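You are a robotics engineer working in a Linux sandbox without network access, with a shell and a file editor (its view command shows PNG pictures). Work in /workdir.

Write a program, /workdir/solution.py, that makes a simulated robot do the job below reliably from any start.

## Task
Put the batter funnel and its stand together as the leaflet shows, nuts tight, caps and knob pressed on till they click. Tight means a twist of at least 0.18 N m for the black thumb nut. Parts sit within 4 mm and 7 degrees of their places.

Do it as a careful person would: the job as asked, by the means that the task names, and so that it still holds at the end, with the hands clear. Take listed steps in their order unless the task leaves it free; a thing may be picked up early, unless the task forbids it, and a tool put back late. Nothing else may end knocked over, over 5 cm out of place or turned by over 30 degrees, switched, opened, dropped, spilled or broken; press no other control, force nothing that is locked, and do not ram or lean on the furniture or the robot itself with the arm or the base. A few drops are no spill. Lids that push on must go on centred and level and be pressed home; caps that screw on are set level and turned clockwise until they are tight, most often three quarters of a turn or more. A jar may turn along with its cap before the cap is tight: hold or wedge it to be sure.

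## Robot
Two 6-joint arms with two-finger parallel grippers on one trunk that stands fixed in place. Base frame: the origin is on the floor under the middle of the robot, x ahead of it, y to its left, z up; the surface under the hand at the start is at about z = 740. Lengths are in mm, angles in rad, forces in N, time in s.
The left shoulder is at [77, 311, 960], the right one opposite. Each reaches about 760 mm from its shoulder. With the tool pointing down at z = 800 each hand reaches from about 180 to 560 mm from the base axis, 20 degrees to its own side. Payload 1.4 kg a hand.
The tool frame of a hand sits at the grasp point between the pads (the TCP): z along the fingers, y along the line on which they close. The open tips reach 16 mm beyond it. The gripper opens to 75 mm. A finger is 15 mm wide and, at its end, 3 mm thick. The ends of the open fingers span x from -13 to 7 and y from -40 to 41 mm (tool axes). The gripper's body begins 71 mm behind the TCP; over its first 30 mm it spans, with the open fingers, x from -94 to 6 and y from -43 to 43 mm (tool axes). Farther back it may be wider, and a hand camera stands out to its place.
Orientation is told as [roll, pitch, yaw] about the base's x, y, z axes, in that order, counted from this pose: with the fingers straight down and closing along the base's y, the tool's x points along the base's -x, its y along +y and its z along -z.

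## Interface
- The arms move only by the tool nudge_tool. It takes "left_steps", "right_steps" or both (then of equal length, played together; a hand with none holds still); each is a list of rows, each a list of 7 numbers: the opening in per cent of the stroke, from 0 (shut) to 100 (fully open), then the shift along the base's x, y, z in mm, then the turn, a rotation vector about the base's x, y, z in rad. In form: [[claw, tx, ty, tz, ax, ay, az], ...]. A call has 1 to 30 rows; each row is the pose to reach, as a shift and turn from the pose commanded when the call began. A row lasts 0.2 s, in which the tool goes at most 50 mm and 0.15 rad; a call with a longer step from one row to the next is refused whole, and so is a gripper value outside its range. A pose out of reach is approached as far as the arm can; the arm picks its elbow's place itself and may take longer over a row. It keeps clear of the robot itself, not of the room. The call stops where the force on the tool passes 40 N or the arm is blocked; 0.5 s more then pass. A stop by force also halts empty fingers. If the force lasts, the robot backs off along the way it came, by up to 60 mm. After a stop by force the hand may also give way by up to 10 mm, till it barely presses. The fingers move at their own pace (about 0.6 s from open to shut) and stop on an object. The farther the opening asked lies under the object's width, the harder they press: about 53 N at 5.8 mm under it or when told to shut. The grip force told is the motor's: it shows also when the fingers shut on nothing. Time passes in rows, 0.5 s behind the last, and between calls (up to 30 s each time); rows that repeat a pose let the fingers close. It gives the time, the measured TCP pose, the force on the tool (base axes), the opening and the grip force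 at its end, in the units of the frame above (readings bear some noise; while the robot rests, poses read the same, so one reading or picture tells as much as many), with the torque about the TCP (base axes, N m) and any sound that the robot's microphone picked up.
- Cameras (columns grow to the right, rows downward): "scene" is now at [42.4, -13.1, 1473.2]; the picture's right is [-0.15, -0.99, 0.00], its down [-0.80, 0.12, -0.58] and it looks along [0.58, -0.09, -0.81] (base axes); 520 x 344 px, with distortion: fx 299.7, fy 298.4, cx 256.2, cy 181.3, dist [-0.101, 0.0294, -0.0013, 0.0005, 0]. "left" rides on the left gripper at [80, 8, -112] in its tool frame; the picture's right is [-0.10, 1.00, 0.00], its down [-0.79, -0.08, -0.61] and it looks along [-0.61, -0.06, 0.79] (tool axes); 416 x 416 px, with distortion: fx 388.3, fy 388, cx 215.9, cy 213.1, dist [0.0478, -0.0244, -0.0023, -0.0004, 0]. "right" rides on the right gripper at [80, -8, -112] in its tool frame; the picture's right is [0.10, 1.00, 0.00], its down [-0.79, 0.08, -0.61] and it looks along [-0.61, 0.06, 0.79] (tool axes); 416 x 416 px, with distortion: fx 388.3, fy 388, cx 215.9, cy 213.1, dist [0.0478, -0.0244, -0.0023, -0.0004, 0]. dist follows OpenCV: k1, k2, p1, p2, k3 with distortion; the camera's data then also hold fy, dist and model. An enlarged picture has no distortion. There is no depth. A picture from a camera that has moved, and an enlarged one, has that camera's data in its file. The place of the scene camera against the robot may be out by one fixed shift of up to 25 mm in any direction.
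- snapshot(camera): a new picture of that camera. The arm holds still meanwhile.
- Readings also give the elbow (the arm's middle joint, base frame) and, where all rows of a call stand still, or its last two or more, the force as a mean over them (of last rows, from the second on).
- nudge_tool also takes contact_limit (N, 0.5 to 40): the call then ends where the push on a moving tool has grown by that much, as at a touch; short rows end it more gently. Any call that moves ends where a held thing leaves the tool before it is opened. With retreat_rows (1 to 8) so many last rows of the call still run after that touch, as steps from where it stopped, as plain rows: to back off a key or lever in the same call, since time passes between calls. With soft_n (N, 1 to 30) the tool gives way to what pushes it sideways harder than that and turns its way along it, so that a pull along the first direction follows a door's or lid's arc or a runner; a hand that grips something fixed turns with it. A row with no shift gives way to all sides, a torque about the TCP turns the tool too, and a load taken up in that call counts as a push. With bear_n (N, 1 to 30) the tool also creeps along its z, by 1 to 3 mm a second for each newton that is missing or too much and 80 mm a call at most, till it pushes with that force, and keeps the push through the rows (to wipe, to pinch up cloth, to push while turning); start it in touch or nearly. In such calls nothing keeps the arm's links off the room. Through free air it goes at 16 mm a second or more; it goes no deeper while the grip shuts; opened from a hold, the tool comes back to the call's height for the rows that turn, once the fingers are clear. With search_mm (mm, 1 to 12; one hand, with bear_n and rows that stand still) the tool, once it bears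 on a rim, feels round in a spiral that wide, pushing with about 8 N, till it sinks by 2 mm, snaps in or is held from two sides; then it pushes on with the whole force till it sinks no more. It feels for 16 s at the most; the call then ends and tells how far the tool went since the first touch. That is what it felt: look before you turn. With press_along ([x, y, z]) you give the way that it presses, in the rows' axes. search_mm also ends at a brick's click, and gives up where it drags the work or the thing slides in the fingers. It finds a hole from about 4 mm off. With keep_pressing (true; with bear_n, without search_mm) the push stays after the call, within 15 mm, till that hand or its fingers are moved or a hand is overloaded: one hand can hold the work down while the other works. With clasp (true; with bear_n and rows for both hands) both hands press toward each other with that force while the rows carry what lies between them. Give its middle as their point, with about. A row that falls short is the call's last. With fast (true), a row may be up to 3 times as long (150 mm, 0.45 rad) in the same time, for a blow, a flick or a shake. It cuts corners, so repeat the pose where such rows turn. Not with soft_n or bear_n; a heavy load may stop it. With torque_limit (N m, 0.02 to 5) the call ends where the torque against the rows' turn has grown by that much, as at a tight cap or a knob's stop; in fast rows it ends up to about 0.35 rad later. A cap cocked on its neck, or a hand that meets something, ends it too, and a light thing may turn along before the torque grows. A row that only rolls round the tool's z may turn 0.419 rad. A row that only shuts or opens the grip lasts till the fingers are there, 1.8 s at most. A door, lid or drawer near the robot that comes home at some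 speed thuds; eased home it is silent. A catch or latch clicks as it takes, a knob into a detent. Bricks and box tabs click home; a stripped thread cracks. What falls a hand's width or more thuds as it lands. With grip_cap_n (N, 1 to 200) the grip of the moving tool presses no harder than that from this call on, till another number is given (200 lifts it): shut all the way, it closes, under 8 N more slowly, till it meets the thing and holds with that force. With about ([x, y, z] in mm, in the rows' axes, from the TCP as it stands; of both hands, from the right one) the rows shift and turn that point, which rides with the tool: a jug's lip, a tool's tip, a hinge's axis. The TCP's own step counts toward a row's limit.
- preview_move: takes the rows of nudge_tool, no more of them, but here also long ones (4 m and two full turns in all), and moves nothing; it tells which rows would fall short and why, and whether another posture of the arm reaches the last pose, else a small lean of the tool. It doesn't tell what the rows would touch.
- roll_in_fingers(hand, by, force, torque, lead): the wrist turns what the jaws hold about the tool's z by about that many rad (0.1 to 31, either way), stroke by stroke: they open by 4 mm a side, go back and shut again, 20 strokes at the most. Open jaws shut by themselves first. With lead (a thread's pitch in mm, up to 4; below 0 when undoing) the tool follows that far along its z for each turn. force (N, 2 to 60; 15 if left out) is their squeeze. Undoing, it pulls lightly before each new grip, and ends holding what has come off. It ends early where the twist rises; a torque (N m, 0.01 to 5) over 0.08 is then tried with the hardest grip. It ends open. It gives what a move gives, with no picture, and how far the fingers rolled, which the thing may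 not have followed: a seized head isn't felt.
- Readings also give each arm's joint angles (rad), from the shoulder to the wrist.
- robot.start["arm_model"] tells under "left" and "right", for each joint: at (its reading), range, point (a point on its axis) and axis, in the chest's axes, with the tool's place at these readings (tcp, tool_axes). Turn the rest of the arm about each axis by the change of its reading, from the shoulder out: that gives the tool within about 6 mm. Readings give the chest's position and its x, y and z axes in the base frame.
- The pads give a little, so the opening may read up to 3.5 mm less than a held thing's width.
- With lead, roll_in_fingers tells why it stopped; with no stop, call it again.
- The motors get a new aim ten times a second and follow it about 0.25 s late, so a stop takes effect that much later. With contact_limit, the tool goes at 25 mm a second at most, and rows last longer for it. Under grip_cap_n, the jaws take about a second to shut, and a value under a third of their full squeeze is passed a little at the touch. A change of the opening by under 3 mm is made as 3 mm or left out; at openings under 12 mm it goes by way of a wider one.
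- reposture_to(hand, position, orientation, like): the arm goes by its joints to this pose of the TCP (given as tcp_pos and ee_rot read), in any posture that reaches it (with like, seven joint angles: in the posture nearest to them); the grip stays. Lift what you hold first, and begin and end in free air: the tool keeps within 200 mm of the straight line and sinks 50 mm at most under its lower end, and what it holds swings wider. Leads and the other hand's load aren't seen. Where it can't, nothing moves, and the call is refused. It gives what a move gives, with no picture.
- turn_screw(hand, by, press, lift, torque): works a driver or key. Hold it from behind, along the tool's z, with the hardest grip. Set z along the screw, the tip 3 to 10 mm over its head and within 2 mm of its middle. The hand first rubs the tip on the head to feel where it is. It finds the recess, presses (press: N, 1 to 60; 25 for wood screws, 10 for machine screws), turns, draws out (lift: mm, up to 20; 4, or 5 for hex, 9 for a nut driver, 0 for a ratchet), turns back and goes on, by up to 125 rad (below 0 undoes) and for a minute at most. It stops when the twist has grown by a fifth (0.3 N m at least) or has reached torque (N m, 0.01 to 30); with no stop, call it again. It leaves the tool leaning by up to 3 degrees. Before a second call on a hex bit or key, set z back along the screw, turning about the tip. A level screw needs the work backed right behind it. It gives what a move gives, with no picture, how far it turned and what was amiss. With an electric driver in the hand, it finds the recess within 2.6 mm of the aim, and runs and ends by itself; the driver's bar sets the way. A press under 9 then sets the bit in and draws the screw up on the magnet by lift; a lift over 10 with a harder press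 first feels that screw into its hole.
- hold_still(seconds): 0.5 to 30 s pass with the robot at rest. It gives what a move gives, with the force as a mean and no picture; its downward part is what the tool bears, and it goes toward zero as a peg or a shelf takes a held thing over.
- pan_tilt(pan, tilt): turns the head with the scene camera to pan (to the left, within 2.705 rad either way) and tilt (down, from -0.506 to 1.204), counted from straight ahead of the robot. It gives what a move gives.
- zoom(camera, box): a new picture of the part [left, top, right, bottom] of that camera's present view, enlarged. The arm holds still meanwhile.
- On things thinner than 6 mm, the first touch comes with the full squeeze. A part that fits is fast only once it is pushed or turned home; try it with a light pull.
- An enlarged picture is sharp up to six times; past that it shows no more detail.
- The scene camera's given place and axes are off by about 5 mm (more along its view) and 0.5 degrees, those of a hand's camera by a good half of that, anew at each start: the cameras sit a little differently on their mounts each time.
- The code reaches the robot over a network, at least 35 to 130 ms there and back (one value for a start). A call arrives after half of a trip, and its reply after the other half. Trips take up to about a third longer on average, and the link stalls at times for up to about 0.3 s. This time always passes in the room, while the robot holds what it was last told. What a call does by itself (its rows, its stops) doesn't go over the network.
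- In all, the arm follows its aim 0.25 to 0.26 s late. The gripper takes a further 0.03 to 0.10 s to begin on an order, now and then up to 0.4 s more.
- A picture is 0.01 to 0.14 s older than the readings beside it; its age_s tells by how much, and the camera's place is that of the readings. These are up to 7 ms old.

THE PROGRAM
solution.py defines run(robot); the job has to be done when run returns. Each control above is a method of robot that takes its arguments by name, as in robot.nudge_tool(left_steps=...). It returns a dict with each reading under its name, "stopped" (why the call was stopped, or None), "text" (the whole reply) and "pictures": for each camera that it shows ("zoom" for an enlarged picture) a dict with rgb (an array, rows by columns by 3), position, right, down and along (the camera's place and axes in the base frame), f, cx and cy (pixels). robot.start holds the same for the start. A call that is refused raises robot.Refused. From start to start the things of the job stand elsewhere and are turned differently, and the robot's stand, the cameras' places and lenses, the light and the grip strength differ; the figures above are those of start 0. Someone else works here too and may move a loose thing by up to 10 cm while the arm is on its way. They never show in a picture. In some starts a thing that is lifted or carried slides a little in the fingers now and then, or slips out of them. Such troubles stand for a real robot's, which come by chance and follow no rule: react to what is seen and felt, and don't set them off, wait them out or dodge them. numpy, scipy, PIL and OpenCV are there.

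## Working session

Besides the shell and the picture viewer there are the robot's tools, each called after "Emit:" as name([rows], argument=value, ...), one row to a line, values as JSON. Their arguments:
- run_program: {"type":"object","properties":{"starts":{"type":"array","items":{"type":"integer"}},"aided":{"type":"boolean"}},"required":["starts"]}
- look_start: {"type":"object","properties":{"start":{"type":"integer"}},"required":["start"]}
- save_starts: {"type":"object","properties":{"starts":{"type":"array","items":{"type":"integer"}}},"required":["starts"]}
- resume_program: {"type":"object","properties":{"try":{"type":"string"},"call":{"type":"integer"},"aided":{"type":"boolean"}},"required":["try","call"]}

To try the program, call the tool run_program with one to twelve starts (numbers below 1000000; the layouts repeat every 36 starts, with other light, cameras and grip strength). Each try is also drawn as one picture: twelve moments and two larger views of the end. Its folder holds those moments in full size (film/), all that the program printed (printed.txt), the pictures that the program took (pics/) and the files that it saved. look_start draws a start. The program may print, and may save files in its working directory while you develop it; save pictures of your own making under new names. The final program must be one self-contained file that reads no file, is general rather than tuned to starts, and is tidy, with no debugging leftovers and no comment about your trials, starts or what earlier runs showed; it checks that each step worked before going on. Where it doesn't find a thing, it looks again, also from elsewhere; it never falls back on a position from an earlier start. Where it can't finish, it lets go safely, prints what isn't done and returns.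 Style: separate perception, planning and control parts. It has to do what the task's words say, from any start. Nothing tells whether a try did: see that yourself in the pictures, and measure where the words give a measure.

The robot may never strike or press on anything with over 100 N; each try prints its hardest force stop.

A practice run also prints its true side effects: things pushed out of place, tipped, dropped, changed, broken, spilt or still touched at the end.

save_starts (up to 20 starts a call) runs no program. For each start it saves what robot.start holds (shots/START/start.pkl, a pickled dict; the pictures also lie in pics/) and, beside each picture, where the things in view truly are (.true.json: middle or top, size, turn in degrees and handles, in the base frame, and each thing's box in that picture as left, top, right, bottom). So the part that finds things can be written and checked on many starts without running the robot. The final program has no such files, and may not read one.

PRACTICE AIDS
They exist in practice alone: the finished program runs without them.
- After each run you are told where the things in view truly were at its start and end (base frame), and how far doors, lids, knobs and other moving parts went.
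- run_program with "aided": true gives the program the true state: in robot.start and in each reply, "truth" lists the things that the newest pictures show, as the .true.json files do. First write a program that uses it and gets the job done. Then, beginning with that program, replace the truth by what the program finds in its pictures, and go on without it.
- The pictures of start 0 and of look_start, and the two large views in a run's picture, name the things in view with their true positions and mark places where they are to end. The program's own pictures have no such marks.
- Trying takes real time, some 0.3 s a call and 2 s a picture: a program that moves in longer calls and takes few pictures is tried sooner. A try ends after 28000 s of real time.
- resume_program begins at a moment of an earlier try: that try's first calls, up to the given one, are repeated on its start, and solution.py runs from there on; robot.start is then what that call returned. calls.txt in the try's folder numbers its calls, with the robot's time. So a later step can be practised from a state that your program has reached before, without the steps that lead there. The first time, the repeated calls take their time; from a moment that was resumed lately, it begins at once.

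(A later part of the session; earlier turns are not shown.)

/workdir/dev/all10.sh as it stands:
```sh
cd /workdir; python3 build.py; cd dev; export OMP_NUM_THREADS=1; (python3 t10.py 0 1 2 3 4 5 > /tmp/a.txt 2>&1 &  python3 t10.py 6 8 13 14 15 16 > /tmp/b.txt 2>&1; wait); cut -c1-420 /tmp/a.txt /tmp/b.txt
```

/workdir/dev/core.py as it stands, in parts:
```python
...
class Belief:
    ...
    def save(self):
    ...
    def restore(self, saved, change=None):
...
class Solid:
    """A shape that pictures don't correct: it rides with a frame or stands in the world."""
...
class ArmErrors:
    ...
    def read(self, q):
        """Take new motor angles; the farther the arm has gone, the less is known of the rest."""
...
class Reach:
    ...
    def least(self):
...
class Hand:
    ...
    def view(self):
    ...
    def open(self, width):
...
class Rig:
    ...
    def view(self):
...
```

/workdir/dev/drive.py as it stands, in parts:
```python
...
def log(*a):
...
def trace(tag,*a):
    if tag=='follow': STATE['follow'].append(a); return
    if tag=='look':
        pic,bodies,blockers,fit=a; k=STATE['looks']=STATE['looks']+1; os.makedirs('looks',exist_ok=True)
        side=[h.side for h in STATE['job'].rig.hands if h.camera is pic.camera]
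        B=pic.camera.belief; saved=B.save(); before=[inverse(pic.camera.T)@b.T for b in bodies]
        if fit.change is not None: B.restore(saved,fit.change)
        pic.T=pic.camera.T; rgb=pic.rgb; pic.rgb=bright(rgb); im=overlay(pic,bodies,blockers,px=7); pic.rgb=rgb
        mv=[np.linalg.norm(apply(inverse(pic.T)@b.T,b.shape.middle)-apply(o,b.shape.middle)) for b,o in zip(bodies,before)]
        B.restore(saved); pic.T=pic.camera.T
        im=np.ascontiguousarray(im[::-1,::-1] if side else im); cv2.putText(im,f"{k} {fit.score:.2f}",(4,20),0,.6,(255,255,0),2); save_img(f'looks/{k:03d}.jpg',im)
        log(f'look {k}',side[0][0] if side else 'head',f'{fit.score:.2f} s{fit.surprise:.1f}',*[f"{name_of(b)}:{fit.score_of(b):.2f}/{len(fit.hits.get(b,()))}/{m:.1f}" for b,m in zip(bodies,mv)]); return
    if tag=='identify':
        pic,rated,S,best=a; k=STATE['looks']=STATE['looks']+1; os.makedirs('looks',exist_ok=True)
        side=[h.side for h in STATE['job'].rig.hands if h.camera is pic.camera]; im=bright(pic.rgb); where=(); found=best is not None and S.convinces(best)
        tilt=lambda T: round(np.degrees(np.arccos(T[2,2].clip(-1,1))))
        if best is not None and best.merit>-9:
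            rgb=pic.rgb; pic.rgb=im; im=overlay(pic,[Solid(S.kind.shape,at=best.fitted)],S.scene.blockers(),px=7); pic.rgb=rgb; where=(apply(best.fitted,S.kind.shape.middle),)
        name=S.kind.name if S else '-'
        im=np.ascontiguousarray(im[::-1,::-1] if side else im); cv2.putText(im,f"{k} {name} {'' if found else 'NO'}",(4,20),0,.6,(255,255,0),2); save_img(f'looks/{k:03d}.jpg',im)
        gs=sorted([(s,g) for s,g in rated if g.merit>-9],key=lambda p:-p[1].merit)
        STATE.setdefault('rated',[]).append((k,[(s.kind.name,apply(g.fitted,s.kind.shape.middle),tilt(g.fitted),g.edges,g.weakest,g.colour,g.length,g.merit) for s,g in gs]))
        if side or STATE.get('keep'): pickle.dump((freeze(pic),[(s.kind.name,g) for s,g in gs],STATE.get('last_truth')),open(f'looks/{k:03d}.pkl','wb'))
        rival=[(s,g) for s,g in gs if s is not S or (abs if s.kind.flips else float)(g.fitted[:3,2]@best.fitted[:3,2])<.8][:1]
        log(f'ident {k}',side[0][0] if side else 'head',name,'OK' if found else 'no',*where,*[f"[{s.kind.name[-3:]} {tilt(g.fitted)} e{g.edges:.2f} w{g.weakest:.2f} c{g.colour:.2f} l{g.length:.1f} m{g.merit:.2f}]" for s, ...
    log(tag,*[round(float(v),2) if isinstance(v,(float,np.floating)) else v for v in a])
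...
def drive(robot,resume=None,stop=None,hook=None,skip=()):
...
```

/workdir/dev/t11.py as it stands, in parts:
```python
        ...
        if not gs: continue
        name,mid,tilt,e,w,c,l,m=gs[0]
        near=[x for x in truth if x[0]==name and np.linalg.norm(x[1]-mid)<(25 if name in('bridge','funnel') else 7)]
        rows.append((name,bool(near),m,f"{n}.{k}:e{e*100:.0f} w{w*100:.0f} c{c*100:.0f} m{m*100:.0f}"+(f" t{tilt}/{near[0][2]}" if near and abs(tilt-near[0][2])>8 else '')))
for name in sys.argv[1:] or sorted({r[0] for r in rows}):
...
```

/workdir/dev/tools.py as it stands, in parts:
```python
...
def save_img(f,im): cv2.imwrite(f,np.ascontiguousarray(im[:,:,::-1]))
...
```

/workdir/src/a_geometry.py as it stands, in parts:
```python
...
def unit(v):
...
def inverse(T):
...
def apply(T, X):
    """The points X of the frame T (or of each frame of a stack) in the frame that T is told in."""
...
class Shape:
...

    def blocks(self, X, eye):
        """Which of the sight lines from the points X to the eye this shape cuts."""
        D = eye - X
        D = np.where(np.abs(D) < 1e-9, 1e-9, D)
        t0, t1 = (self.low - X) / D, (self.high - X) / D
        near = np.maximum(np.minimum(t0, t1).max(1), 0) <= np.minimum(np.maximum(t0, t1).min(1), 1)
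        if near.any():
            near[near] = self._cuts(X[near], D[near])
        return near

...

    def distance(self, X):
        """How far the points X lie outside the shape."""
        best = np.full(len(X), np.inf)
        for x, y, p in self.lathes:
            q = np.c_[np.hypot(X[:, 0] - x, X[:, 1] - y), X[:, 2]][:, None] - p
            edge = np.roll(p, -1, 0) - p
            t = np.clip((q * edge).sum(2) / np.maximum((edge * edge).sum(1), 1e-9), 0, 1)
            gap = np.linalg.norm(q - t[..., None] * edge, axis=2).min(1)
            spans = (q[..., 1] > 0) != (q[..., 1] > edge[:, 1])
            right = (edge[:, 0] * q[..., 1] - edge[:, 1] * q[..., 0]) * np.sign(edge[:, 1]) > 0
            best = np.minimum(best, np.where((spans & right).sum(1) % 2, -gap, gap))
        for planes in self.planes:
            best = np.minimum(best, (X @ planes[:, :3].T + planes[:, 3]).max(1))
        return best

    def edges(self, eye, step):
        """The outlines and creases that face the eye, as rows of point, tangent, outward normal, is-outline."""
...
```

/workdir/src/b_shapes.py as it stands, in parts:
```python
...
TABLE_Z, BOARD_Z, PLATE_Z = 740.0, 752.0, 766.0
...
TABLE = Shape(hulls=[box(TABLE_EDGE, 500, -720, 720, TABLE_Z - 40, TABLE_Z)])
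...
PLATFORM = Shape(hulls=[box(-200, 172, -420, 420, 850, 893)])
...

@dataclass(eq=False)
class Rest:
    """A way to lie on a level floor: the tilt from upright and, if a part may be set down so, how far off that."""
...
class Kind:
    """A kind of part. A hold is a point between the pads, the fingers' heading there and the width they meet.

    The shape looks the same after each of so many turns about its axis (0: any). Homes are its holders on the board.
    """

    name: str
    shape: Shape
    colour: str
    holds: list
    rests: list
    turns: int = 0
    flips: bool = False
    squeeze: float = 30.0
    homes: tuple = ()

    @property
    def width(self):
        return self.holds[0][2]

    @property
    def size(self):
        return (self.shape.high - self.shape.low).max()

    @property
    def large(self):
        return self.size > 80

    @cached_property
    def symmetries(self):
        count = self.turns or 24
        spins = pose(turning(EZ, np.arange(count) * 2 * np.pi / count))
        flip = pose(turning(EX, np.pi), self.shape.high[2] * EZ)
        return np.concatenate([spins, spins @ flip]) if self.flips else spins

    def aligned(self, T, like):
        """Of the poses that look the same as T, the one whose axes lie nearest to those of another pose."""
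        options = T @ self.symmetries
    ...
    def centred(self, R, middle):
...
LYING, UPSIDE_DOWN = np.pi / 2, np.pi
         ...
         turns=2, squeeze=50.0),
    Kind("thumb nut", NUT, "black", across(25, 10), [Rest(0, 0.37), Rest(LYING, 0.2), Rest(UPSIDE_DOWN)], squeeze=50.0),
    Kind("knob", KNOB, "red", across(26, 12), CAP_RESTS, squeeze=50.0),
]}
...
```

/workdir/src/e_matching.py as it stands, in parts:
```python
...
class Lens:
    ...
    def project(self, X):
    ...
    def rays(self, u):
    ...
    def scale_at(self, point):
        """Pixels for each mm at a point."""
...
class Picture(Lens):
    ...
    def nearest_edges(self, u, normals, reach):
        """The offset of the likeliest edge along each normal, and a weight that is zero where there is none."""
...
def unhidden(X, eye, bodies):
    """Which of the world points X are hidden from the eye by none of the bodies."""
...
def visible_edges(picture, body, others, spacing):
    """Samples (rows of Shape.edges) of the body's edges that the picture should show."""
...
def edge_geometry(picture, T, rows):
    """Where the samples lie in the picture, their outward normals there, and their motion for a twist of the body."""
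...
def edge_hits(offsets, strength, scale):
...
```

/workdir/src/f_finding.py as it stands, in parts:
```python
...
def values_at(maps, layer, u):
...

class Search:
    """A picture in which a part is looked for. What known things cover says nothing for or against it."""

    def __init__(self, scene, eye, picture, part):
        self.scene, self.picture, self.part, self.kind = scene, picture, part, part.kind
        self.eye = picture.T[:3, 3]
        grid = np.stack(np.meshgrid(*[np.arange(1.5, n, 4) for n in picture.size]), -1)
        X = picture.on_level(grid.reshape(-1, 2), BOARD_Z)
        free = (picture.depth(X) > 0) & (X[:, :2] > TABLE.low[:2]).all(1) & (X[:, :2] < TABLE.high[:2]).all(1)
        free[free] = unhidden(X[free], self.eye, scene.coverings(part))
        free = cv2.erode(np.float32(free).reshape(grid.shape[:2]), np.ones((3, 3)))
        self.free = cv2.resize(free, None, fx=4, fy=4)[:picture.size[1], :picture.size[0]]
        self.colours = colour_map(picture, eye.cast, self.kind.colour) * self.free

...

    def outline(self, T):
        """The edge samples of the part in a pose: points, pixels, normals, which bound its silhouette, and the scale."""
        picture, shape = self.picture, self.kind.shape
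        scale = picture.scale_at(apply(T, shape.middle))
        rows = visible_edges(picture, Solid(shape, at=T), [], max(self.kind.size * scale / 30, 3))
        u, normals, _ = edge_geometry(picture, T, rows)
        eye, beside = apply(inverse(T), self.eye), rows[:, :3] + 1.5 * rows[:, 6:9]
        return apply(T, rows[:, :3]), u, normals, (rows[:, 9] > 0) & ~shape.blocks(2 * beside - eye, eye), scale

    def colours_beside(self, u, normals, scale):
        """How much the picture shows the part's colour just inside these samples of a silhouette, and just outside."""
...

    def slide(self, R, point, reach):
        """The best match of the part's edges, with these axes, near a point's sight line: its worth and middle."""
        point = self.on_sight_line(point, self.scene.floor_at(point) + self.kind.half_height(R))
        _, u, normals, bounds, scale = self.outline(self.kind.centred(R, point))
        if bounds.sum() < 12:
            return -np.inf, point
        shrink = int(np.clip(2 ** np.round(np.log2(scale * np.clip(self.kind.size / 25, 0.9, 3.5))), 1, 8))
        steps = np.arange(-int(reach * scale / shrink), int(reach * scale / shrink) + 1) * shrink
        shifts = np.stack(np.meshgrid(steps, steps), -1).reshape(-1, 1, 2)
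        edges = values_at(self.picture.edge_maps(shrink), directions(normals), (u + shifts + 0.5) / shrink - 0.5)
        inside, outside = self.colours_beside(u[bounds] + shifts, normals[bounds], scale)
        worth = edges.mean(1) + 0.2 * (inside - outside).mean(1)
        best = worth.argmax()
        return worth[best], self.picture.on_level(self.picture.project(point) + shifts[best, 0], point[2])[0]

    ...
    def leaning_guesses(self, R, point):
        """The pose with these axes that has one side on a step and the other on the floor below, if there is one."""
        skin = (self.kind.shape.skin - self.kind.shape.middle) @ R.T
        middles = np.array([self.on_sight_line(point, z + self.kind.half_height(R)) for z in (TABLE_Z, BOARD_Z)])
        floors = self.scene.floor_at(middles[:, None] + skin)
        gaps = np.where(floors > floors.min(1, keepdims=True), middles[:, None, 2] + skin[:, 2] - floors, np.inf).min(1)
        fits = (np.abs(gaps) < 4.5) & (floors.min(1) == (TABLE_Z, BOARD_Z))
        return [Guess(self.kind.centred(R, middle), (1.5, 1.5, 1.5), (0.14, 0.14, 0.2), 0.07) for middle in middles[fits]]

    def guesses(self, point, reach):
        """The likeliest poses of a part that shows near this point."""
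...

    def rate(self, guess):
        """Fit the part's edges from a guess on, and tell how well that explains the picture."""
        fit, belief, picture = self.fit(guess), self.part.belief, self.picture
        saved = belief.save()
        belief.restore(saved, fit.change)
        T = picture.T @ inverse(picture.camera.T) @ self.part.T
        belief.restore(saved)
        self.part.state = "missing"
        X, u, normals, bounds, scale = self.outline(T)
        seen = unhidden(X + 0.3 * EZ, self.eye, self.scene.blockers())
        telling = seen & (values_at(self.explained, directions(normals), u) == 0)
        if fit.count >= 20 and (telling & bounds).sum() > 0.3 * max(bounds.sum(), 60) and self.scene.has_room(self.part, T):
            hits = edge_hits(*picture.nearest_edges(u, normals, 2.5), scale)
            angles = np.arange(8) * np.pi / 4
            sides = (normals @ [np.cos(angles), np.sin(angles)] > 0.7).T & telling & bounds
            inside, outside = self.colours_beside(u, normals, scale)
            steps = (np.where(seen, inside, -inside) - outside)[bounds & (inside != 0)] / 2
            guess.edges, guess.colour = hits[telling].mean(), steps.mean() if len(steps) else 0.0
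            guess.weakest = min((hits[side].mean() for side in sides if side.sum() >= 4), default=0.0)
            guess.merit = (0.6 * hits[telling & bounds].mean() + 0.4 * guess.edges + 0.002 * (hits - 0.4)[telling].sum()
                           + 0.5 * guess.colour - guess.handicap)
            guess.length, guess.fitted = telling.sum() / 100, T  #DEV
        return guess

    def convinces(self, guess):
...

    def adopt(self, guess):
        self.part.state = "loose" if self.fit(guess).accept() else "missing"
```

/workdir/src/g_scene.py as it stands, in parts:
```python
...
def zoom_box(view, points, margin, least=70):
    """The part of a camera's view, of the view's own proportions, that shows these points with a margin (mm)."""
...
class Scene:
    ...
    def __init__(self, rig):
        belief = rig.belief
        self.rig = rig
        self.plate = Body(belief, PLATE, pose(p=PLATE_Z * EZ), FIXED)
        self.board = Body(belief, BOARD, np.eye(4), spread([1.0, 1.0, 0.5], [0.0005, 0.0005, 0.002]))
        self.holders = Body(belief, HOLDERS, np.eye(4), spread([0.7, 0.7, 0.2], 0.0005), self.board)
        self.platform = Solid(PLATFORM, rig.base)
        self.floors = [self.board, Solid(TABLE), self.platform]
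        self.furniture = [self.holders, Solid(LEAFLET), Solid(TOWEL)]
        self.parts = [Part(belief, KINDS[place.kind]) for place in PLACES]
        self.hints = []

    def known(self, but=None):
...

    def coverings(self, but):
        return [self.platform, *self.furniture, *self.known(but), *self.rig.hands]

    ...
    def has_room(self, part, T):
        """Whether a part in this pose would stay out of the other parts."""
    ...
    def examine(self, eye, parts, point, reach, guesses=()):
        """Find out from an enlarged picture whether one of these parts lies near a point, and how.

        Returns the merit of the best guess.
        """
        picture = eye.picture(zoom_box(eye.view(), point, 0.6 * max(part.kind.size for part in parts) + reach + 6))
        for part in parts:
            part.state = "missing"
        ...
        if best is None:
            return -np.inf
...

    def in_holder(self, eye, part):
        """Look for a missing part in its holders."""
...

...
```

View /workdir/pics/a.png

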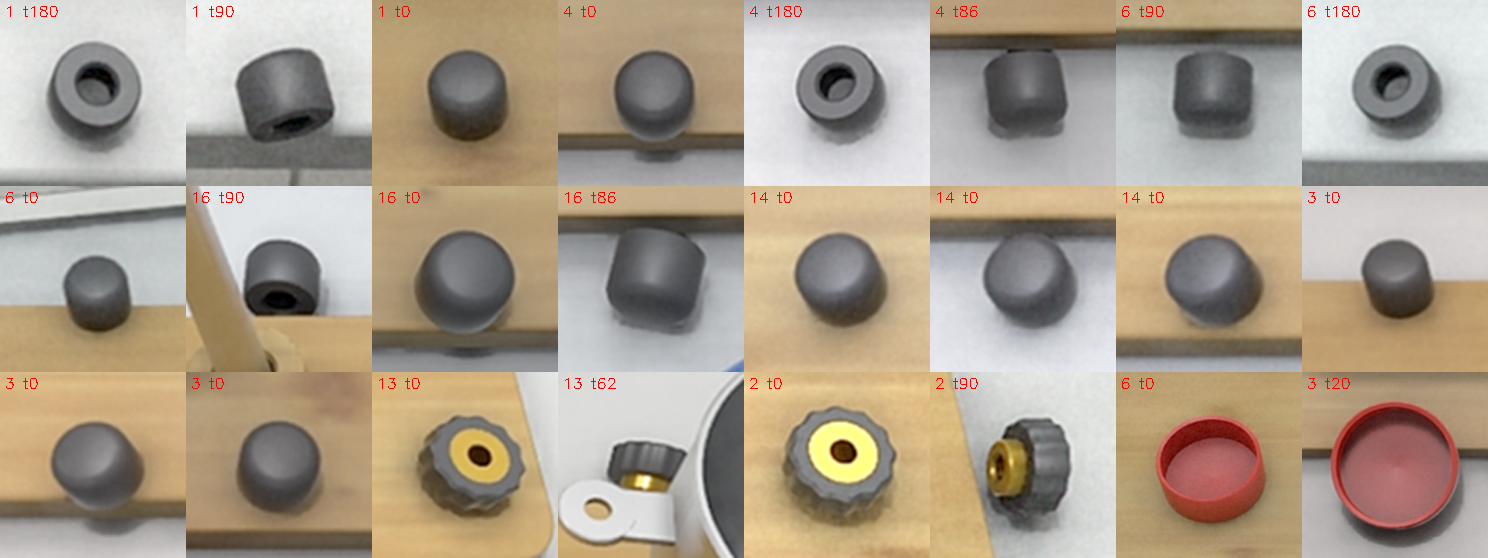

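```bash
cd /workdir; cp src/f_finding.py /tmp/f_old.py; python3 - <<'E'
s=open('src/a_geometry.py').read()
a=s.index('    def blocks(self, X, eye)'); b=s.index('    def distance(self, X)')
s=s[:a]+'''    def meets(self, X, Y):
        """At which share of their length the lines from X to Y first meet the shape; infinite where they don't."""
        X, D = np.broadcast_arrays(X, np.where(np.abs(Y - X) < 1e-9, 1e-9, Y - X))
        t0, t1 = (self.low - X) / D, (self.high - X) / D
        near = np.maximum(np.minimum(t0, t1).max(1), 0) <= np.minimum(np.maximum(t0, t1).min(1), 1)
        shares = np.full(len(X), np.inf)
        if near.any():
            shares[near] = self._first_cuts(X[near], D[near])
        return shares

    def blocks(self, X, Y):
        return np.isfinite(self.meets(X, Y))

    def _first_cuts(self, X, D):
        cx, cy, r0, z0, r1, z1 = self.faces.T
        px, py, pz = X[:, :1] - cx, X[:, 1:2] - cy, X[:, 2:] - z0
        dx, dy, dz = D[:, :1], D[:, 1:2], D[:, 2:]
        height = np.where(np.abs(z1 - z0) < 1e-3, 1e-3, z1 - z0)
        slope = (r1 - r0) / height
        r = r0 + slope * pz
        a = dx * dx + dy * dy - (slope * dz) ** 2
        b = px * dx + py * dy - r * slope * dz
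        square = b * b - a * (px * px + py * py - r * r)
        first = np.full(len(X), np.inf)
        for sign in (-1, 1):
            t = (sign * np.sqrt(np.maximum(square, 0)) - b) / np.where(np.abs(a) < 1e-9, 1e-9, a)
            along = (pz + t * dz) / height
            cut = (square > 0) & (t > 0) & (t < 1) & (along >= 0) & (along <= 1)
            first = np.minimum(first, np.where(cut, t, np.inf).min(1, initial=np.inf))
        for planes in self.planes:
            rate = D @ planes[:, :3].T
            t = -(X @ planes[:, :3].T + planes[:, 3]) / np.where(np.abs(rate) < 1e-9, 1e-9, rate)
            enter, leave = np.where(rate <= -1e-9, t, 0).max(1, initial=0), np.where(rate > -1e-9, t, 1).min(1, initial=1)
            first = np.minimum(first, np.where(enter < leave, enter, np.inf))
        return first

    def normals(self, X):
        return unit(np.stack([self.distance(X + 0.2 * axis) - self.distance(X - 0.2 * axis) for axis in np.eye(3)], 1))

'''+s[b:]
open('src/a_geometry.py','w').write(s)

s=open('src/f_finding.py').read()
a=s.index('@dataclass\nclass Guess'); b=s.index('class Search:')
s=s[:a]+'''def depths(body, eye, ends):
    back = inverse(body.T)
    return body.shape.meets(apply(back, eye), apply(back, ends))


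def misfit(errors):
    return np.log1p((errors * errors).sum(-1) / 250)


class Canvas:
    """A coarse cut-out of a picture round a point, against which drawings of a part are checked."""

    LIGHTS = unit([(0, 0, 1), (1, 0, 0.8), (-1, 0, 0.8), (0, 1, 0.8), (0, -1, 0.8)])

    def __init__(self, scene, picture, tones, point, radius, grain):
        scale = picture.scale_at(point)
        step = max(grain * scale, 1.0)
        steps = np.arange(-radius * scale, radius * scale, step)
        u = np.float32(picture.project(point) + np.stack(np.meshgrid(steps, steps), -1))
        self.u, self.side, self.area = u.reshape(-1, 2), len(steps), (step / scale) ** 2
        self.tones = cv2.remap(cv2.GaussianBlur(tones, (0, 0), 0.5 * step), u, None, cv2.INTER_LINEAR).reshape(-1, 3)
        self.eye = picture.T[:3, 3]
        self.ends = self.eye + 2000 * picture.rays(self.u)
        floors = np.array([depths(body, self.eye, self.ends) for body in (scene.table, scene.board, scene.plate)])
        self.depth = np.minimum(floors.min(0), 1)
        self.X = self.eye + self.depth[:, None] * (self.ends - self.eye)
        free = (self.depth < 1) & (self.u > 0).all(1) & (self.u < picture.size - 1).all(1)
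        free[free] = unhidden(self.X[free], self.eye, scene.coverings())
        self.free = self.blurred(free * 1.0, 1.2 * scale / step)[:, 0] > 0.95
        faces = 2 * floors.argmin(0) + (np.abs(self.X[:, 2:] - [TABLE_Z, BOARD_Z, PLATE_Z]).min(1) < 1)
        self.backdrop = np.zeros_like(self.tones)
        for face in np.unique(faces):
            shown = (faces == face) & self.free
            self.backdrop[faces == face] = np.median(self.tones[shown if shown.any() else faces == face], axis=0)

    def blurred(self, layers, sigma=0.8):
        return cv2.GaussianBlur(np.float32(layers).reshape(self.side, self.side, -1), (0, 0), sigma).reshape(len(layers), -1)

    def compare(self, kind, T):
        """Draw the part, lit and coloured as suits the picture best.

        Returns how much misfit that removes (for each square mm), what share of the misfit there that is,
        and the pixels that the part's own colour fills.
        """
        shape, back = kind.shape, inverse(T)
        depth = depths(Solid(shape, at=T), self.eye, self.ends)
        shown = depth < self.depth
        X = apply(back, self.eye + depth[shown, None] * (self.ends[shown] - self.eye))
        normals, insert = shape.normals(X), np.hypot(X[:, :1], X[:, 1:2]) < kind.insert
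        lit = np.stack([np.ones(len(X))] + [np.sqrt(np.maximum(normals @ way, 0)) * ~shape.blocks(X + 0.3 * normals, X + 300 * way)
                                            for way in self.LIGHTS @ T[:3, :3]], 1)
        layers = np.zeros((len(shown), 9))
        layers[shown, :8] = np.c_[lit * ~insert, lit[:, :2] * insert]
        near = ~shown & (np.linalg.norm(self.X - apply(T, shape.middle), axis=1) < kind.size / 2 + 15)
        layers[near, 8] = np.exp(-np.maximum(shape.distance(apply(back, self.X[near])), 0) / 3)
        layers = self.blurred(layers)
        used = self.free & (layers[:, [0, 6, 8]].sum(1) > 0.03)
        A, wanted = layers[used], (self.tones - self.blurred(self.backdrop * ~shown[:, None]))[used]
        before = after = misfit((self.tones - self.blurred(self.backdrop))[used])
        weights = np.ones(len(A))
        for _ in range(3):
            B = A.T * weights
            after = misfit(wanted - A @ np.linalg.solve(B @ A + 0.05 * np.eye(9), B @ wanted))
            weights = np.exp(-after)
        inside = A[:, 0] + A[:, 6] > 0.5
        share = 1 - (after[inside].sum() + 1) / (before[inside].sum() + 1)
        self.last = (layers, used, A @ np.linalg.solve(B @ A + 0.05 * np.eye(9), B @ wanted), shown)  #DEV
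        return (before - after).sum() * self.area, share, self.u[used][A[:, 0] > 0.9]


@dataclass
class Guess:
    """A pose that a part may have, how far off it may be, and how likely it is beforehand.

    Once rated, it has a merit against other guesses, and is sure or not.
    """

    T: np.ndarray
    shift: tuple
    turn: tuple
    odds: float = 1.0
    merit: float = 0.0
    sure: bool = False


'''+s[b:]
s=s.replace('''    def __init__(self, scene, eye, picture, part):
        self.scene, self.picture, self.part, self.kind = scene, picture, part, part.kind''','''    def __init__(self, scene, eye, picture, part):
        self.scene, self.picture, self.part, self.kind = scene, picture, part, part.kind''')
s=s.replace("scene.coverings(part)","scene.coverings()")
a=s.index('    @cached_property\n    def explained'); b=s.index('    def slide(')
s=s[:a]+'''    def outline(self, T):
        """The edge samples of the part in a pose: their pixels and normals, and which of them bound its silhouette."""
        picture, shape = self.picture, self.kind.shape
        spacing = max(self.kind.size * picture.scale_at(apply(T, shape.middle)) / 25, 3)
        rows = visible_edges(picture, Solid(shape, at=T), [], spacing)
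        u, normals, _ = edge_geometry(picture, T, rows)
        eye, beside = apply(inverse(T), self.eye), rows[:, :3] + 1.5 * rows[:, 6:9]
        return u, normals, (rows[:, 9] > 0) & ~shape.blocks(2 * beside - eye, eye)

'''+s[b:]
s=s.replace('''        _, u, normals, bounds, scale = self.outline(self.kind.centred(R, point))
''','''        (u, normals, bounds), scale = self.outline(self.kind.centred(R, point)), self.picture.scale_at(point)
''')
s=s.replace('''        inside, outside = self.colours_beside(u[bounds] + shifts, normals[bounds], scale)
        worth = edges.mean(1) + 0.2 * (inside - outside).mean(1)
''','''        inside, outside = (values_at(self.colours[None], 0, (u + side * (1.3 * scale + 1) * normals)[bounds] + shifts)
                           for side in (-1, 1))
        worth = edges.mean(1) + 0.2 * (inside - outside).mean(1) * (self.kind.colour != "steel")
''')
s=s.replace("(0.14, 0.14, 0.2), 0.07)","(0.14, 0.14, 0.2), 0.95)")
a=s.index('    def rate(self, guess)'); b=s.index('    def adopt(')
s=s[:a]+'''    def weakest_side(self, T):
        """The share of edges found on that side of the part's silhouette where it is least."""
        u, normals, bounds = self.outline(T)
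        hits = edge_hits(*self.picture.nearest_edges(u, normals, 2.5), self.picture.scale_at(T[:3, 3]))
        angles = np.arange(8) * np.pi / 4
        sides = (normals @ [np.cos(angles), np.sin(angles)] > 0.7).T & bounds & (values_at(self.free[None], 0, u) > 0)
        return min((hits[side].mean() for side in sides if side.sum() >= 3), default=1.0)

    def rate(self, guess, canvas):
        """Fit the part's edges from a guess on, and tell how well that explains the picture.

        Bare steel mirrors its surroundings, so only its edges count.
        """
        fit, belief, picture, kind = self.fit(guess), self.part.belief, self.picture, self.kind
        saved = belief.save()
        belief.restore(saved, fit.change)
        T = picture.T @ inverse(picture.camera.T) @ self.part.T
        belief.restore(saved)
        self.part.state = "missing"
        if 4 * fit.count > 1.2 * kind.size * picture.scale_at(T[:3, 3]) and self.scene.has_room(self.part, T):
            if kind.colour == "steel":
                guess.merit, guess.sure = fit.score * guess.odds, fit.score > 0.5 and self.weakest_side(T) > 0.25
                guess.notes = (fit.score, self.weakest_side(T), 0)  #DEV
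            else:
                gain, share, filled = canvas.compare(kind, T)
                colour = values_at(self.colours[None], 0, filled).mean() if len(filled) > 50 else -1.0
                guess.merit = gain * guess.odds * (1 + 0.2 * fit.score)
                guess.sure = fit.score > 0.45 and share > 0.5 and colour > 0.3
                guess.notes = (fit.score, share, colour)  #DEV
            guess.fitted = T  #DEV
        return guess

'''+s[b:]
open('src/f_finding.py','w').write(s)

s=open('src/g_scene.py').read()
s=s.replace('''        self.platform = Solid(PLATFORM, rig.base)
        self.floors = [self.board, Solid(TABLE), self.platform]''','''        self.table, self.platform = Solid(TABLE), Solid(PLATFORM, rig.base)
        self.floors = [self.board, self.table, self.platform]''')
s=s.replace('''    def coverings(self, but):
        return [self.platform, *self.furniture, *self.known(but), *self.rig.hands]''','''    def coverings(self):
        return [self.platform, *self.furniture, *self.known(), *self.rig.hands]''')
a=s.index('        picture = eye.picture(zoom_box(eye.view(), point, 0.6'); b=s.index('    def in_holder')
s=s[:a]+'''        size = max(part.kind.size for part in parts)
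        picture = eye.picture(zoom_box(eye.view(), point, 0.6 * size + reach + 6))
        for part in parts:
            part.state = "missing"
        searches = [Search(self, eye, picture, part) for part in parts]
        tones = 30 * np.dstack(3 * [searches[0].colours]) if parts[0].kind.colour == "coiled" else picture.tones
        canvas = Canvas(self, picture, tones, point, 0.6 * size + reach + 4, min(size / 50, 1.6))
        rated = [(search, search.rate(guess, canvas)) for search in searches
                 for guess in [*guesses, *(search.guesses(point, reach) if reach else [])]]
        search, best = max(rated, key=lambda pair: pair[1].merit, default=(None, None))
        trace('identify', picture, rated, search, best, canvas)  #DEV
        if best is not None and best.sure:
            search.adopt(best)
        return 0.0 if best is None else best.merit

'''+s[b:]
open('src/g_scene.py','w').write(s)
s=open('src/b_shapes.py').read()
s=s.replace("    homes: tuple = ()\n","    homes: tuple = ()\n    insert: float = 0.0\n")
s=s.replace("Rest(LYING, 0.2), Rest(UPSIDE_DOWN)], squeeze=50.0),\n    Kind(\"knob\"","Rest(LYING, 0.2), Rest(UPSIDE_DOWN)], squeeze=50.0,\n         insert=7.35),\n    Kind(\"knob\"")
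s=s.replace("Homes are its holders on the board.\n","Homes are its holders on the board,\n    and insert is the radius of a core of another colour.\n")
open('src/b_shapes.py','w').write(s)

s=open('dev/drive.py').read()
s=s.replace("pic,rated,S,best=a;","pic,rated,S,best,canvas=a;").replace("found=best is not None and S.convinces(best)","found=best is not None and best.sure")
s=s.replace("best.merit>-9:","hasattr(best,'fitted'):").replace("if g.merit>-9],key","if hasattr(g,'fitted')],key").replace("g.edges,g.weakest,g.colour,g.length,g.merit","*g.notes,g.sure,g.merit")
s=s.replace("e{g.edges:.2f} w{g.weakest:.2f} c{g.colour:.2f} l{g.length:.1f} m{g.merit:.2f}","e{g.notes[0]:.2f} s{g.notes[1]:.2f} c{g.notes[2]:.2f} m{g.merit:.3g}")
s=s.replace("rival=[(s,g) for s,g in gs if s is not S or (abs if s.kind.flips else float)(g.fitted[:3,2]@best.fitted[:3,2])<.8][:1]","rival=[(s,g) for s,g in gs if s is not gs[0][0] or (abs if s.kind.flips else float)(g.fitted[:3,2]@gs[0][1].fitted[:3,2])<.8][:1]")
open('dev/drive.py','w').write(s)
s=open('dev/t11.py').read()
s=s.replace("name,mid,tilt,e,w,c,l,m=gs[0]","name,mid,tilt,e,w,c,l,m=gs[0]").replace("m{m*100:.0f}\"","m{m:.3g}{'*' if l else ''}\"").replace("bool(near),m,","bool(near),w,")
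open('dev/t11.py','w').write(s)
E
bash dev/all10.sh; cd dev; python3 t11.py spring funnel cap "thumb nut" bridge "drip cup" "carrier ring"
```

```text
2221 lines
0 55s 29 looks 
1 56s 31 looks 
2 20s 17 looks drip cup [116.9 179.1 779.2] err [-15.1  -6.9  16.2] tilt 89/0; cap [   4.7 -445.3  748.9] err [  10.7 -640.3  -10.1] tilt 90/0; bridge [ -44.5 -342.4  764.6] err [  0.5 -32.4  -0.4] tilt 1/0; thumb nut [ -34.6 -238.2  764.6] err [80.4 31.8  5.6] tilt 89/0; thumb nut [-158.3  299.9  752.6] err [-43.3 569.9  -6.4] tilt 90/0
3 43s 24 looks bridge [ -43.7 -342.8  763.3] err [  1.3 -32.8  -1.7] tilt 1/0; thumb nut [ 102.3 -393.   764.7] err [193.3 -37.    5.7] tilt 90/0; thumb nut [-159.7 -160.9  747. ] err [-44.7 109.1 -12. ] tilt 179/0
4 25s 17 looks MISSING spring
5 44s 29 looks cap [ -66.9 -440.   750.5] err [ -64.9 -277.    -8.5] tilt 111/0; thumb nut [-163.    78.6  764.6] err [-48.  348.6   5.6] tilt 90/0
6 35s 20 looks thumb nut [  49.8 -367.5  764.8] err [164.8 -97.5   5.8] tilt 90/0
8 60s 29 looks MISSING leg; bridge [-123.9 -353.   765.6] err [-1.9  4.   5.6] tilt 2/5
13 42s 25 looks MISSING wide nozzle; thumb nut [-127.3   50.1  766.1] err [  6.7 455.1   7.1] tilt 111/0
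14 37s 21 looks narrow nozzle [-199.4   82.2  751. ] err [-2.4 -0.8  2. ] tilt 90/113; cap [  55.7 -340.   758.9] err [ 180.7 -525.    -0.1] tilt 0/0
15 34s 18 looks MISSING wide nozzle; MISSING narrow nozzle; cap [-128.1   56.7  761. ] err [13.9  2.7  2. ] tilt 90/0; MISSING spring; thumb nut [ 124.8 -699.3  747.4] err [ 218.8 -271.3  -11.6] tilt 0/0
16 38s 22 looks 
spring 11 TRUE 1.31:e62 w76 c66 m897* | 4.17:e41 w83 c53 m1.06e+03 t90/0 | 0.29:e58 w83 c80 m1.1e+03* | 14.21:e70 w85 c76 m1.08e+03* | 5.29:e64 w86 c81 m1.13e+03* | 13.25:e62 w89 c89 m1.06e+03*
    0 FALSE 
funnel 12 TRUE 15.9:e57 w37 c0 m0.568* | 8.11:e58 w47 c0 m0.584* | 13.9:e66 w49 c0 m0.662* | 6.9:e71 w55 c0 m0.711* | 14.9:e64 w56 c0 m0.639* | 16.9:e64 w58 c0 m0.639*
    10 FALSE 1.5:e26 w13 c0 m0.256 | 15.5:e30 w12 c0 m0.303 | 8.7:e22 w8 c0 m0.216 | 16.5:e19 w8 c0 m0.185 | 13.5:e18 w5 c0 m0.177 | 0.5:e16 w0 c0 m0.163 | 3.5:e19 w0 c0 m0.191
cap 32 TRUE 15.16:e96 w76 c94 m1.13e+03* | 8.22:e95 w77 c93 m1.01e+03* | 0.28:e97 w77 c97 m833* | 8.18:e97 w79 c97 m875* | 4.12:e65 w79 c97 m1.24e+03* | 1.12:e71 w80 c91 m1.11e+03*
    25 FALSE 5.20:e34 w95 c62 m586 | 14.13:e57 w93 c92 m750* | 0.13:e43 w93 c90 m698 | 5.28:e75 w93 c96 m631* | 1.29:e68 w92 c4 m320 | 5.22:e37 w89 c61 m261 | 1.15:e43 w87 c-5 m451
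thumb nut 16 TRUE 0.25:e64 w72 c73 m1.77e+03* | 14.18:e59 w73 c72 m1.72e+03* | 16.19:e67 w73 c79 m1.78e+03* | 1.21:e59 w74 c79 m1.82e+03* | 6.14:e60 w74 c84 m1.44e+03* | 4.13:e58 w75 c85 m1.44e+03*
    39 FALSE 15.13:e61 w96 c88 m940* | 13.15:e37 w93 c86 m827 | 5.12:e15 w92 c27 m977 | 14.12:e39 w90 c90 m631 | 16.15:e40 w89 c49 m304 | 8.19:e45 w86 c16 m226 | 16.13:e34 w86 c66 m545
bridge 10 TRUE 13.8:e86 w76 c99 m1.52e+04* | 14.8:e88 w79 c97 m1.57e+04* | 0.8:e76 w79 c99 m1.48e+04* | 6.8:e77 w80 c99 m1.59e+04* | 16.8:e78 w81 c99 m1.54e+04* | 4.7:e79 w83 c100 m1.6e+04*
    12 FALSE 1.7:e27 w70 c61 m1.35e+04 | 16.7:e29 w65 c54 m1.16e+04 | 3.7:e26 w63 c31 m1.14e+04 | 5.7:e25 w62 c2 m8.77e+03 | 15.7:e27 w60 c32 m9.73e+03 | 6.7:e36 w60 c52 m1.07e+04 | 0.7:e33 w59 c55 m9.89e+03
drip cup 11 TRUE 13.10:e66 w63 c99 m5.28e+03* | 15.10:e58 w71 c99 m7.19e+03* | 0.10:e63 w71 c99 m6.76e+03* | 4.8:e61 w71 c98 m6.99e+03* | 1.10:e65 w72 c99 m7.38e+03* | 14.10:e59 w73 c100 m7.09e+03*
    1 FALSE 2.8:e65 w72 c96 m6.81e+03*
carrier ring 12 TRUE 15.4:e77 w64 c88 m1.4e+04* | 1.4:e75 w64 c87 m1.46e+04* | 0.4:e76 w65 c86 m1.53e+04* | 8.6:e75 w66 c87 m1.51e+04* | 16.4:e77 w67 c87 m1.55e+04* | 13.4:e74 w68 c87 m1.38e+04*
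    0 FALSE 
```

```bash
cd /workdir; python3 - <<'E'
s=open('dev/drive.py').read()
s=s.replace("        rival=[(s,g) for s,g in gs if s is not gs[0][0]","""        rival=[(s,g) for s,g in gs if s is not gs[0][0]""")
s=s.replace("        log(f'ident {k}'","""        if gs and S.kind.colour!='steel':
            row=[canvas.tones*(.6+.4*canvas.free[:,None])]
            for s_,g in gs[:1]+rival:
                canvas.compare(s_.kind,g.fitted); layers,used,pred,shown=canvas.last; d=canvas.blurred(canvas.backdrop*~shown[:,None]); d[used]+=pred; row.append(d)
            row=np.hstack([cv2.resize(np.uint8(np.clip(r*1.2,0,255)).reshape(canvas.side,canvas.side,3),(166,166),interpolation=cv2.INTER_CUBIC)[::-1 if side else 1,::-1 if side else 1] for r in (row+[0*row[0]])[:3]])
            cv2.putText(row,f"{k} "+' '.join(f"{s_.kind.name[-3:]}{tilt(g.fitted)}:{g.merit:.0f}" for s_,g in gs[:1]+rival),(4,16),0,.5,(255,0,0),1); save_img(f'looks/{k:03d}r.jpg',row)
        log(f'ident {k}'""")
open('dev/drive.py','w').write(s)
E
cat > lk3.py <<'E'
import sys,cv2,numpy as np,glob
ids=sys.argv[1:]; M=np.zeros((166*((len(ids)+2)//3),1500,3),np.uint8)
for k,i in enumerate(ids):
    n,j=i.split('.'); d=f'/tmp/w/{n}' if n.isdigit() else sorted(glob.glob('/workdir/runs/'+n))[-1]; im=cv2.imread(f'{d}/looks/{int(j):03d}r.jpg')
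    if im is not None: M[k//3*166:k//3*166+166,k%3*500:k%3*500+498]=im
cv2.imwrite('/workdir/pics/a.png',M)
E
cd dev; export OMP_NUM_THREADS=1; (python3 t10.py 2 >/dev/null &  python3 t10.py 14 > /dev/null; wait); cut -d' ' -f3- /tmp/w/2/log.txt | tail -12 | cut -c1-150; grep " leg" /tmp/w/8/log.txt | head -5|cut -c1-150; cd ..; python3 lk3.py 2.7 2.8 2.10 2.11 2.12 2.13 2.14 14.12 14.13
```

```text
ident 6 head valve rod OK [ 116.  -155.   831.9] [rod 0 e0.98 s1.00 c0.00 m0.979]
ident 7 head bridge OK [ -44.5 -342.3  764.6] [dge 1 e0.55 s0.58 c0.63 m8.91e+03]
ident 8 head drip cup OK [116.9 179.1 779.1] [cup 89 e0.65 s0.72 c0.96 m6.81e+03] [cup 2 e0.62 s0.68 c0.97 m6.53e+03]
ident 9 head knob OK [ 64.4 156.  763. ] [nob 0 e0.83 s0.80 c0.99 m2.13e+03] [nob 178 e0.65 s0.75 c0.99 m1.97e+03]
ident 10 head thumb nut OK [ -34.6 -238.2  764.6] [nut 89 e0.55 s0.73 c0.94 m1.29e+03] [nut 0 e0.62 s0.69 c0.87 m1.24e+03]
ident 11 head thumb nut OK [-158.3  299.9  752.6] [nut 90 e0.73 s0.73 c0.89 m1.39e+03] [cap 0 e0.87 s0.85 c0.99 m1.28e+03]
ident 12 head wide nozzle OK [  26.9 -190.   763.2] [zle 0 e0.86 s0.80 c0.95 m1.48e+03] [zle 90 e0.54 s0.61 c0.80 m986]
ident 13 head narrow nozzle OK [ -58.4 -171.   763.2] [zle 0 e0.88 s0.87 c0.68 m1.84e+03] [zle 112 e0.65 s0.73 c0.67 m1.39e+03]
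ident 14 head cap OK [-146.5  243.6  759. ] [cap 0 e0.91 s0.83 c0.98 m1.38e+03] [cap 90 e0.73 s0.78 c0.95 m1.3e+03]
ident 15 head cap OK [ -5.4 194.8 759. ] [cap 0 e1.00 s0.84 c0.91 m1.33e+03] [cap 90 e0.80 s0.78 c0.89 m1.21e+03]
ident 16 head cap OK [   4.7 -445.2  748.8] [cap 90 e0.73 s0.72 c0.38 m1.69e+03] [cap 90 e0.69 s0.68 c0.43 m1.61e+03]
ident 17 head spring OK [-145.2  -39.1  765. ] [ing 1 e0.70 s0.89 c0.87 m1.07e+03] [ing 90 e0.60 s0.73 c0.37 m826]
[37 7s] ident 1 head leg no [125.6 269.  827.1] [leg 0 e0.96 s0.25 c0.00 m0.957]
[37 7s] ident 2 head leg OK [125.6 327.1 827.1] [leg 0 e0.95 s1.00 c0.00 m0.949]
[37 7s] ident 3 head leg no [125.6 269.  827.1] [leg 0 e0.96 s0.25 c0.00 m0.957]
[37 7s] ident 4 head leg OK [125.8 385.  827.1] [leg 0 e0.95 s0.95 c0.00 m0.952]
[37 7s] ident 5 head leg no [125.6 269.  827.1] [leg 0 e0.96 s0.25 c0.00 m0.957]
```

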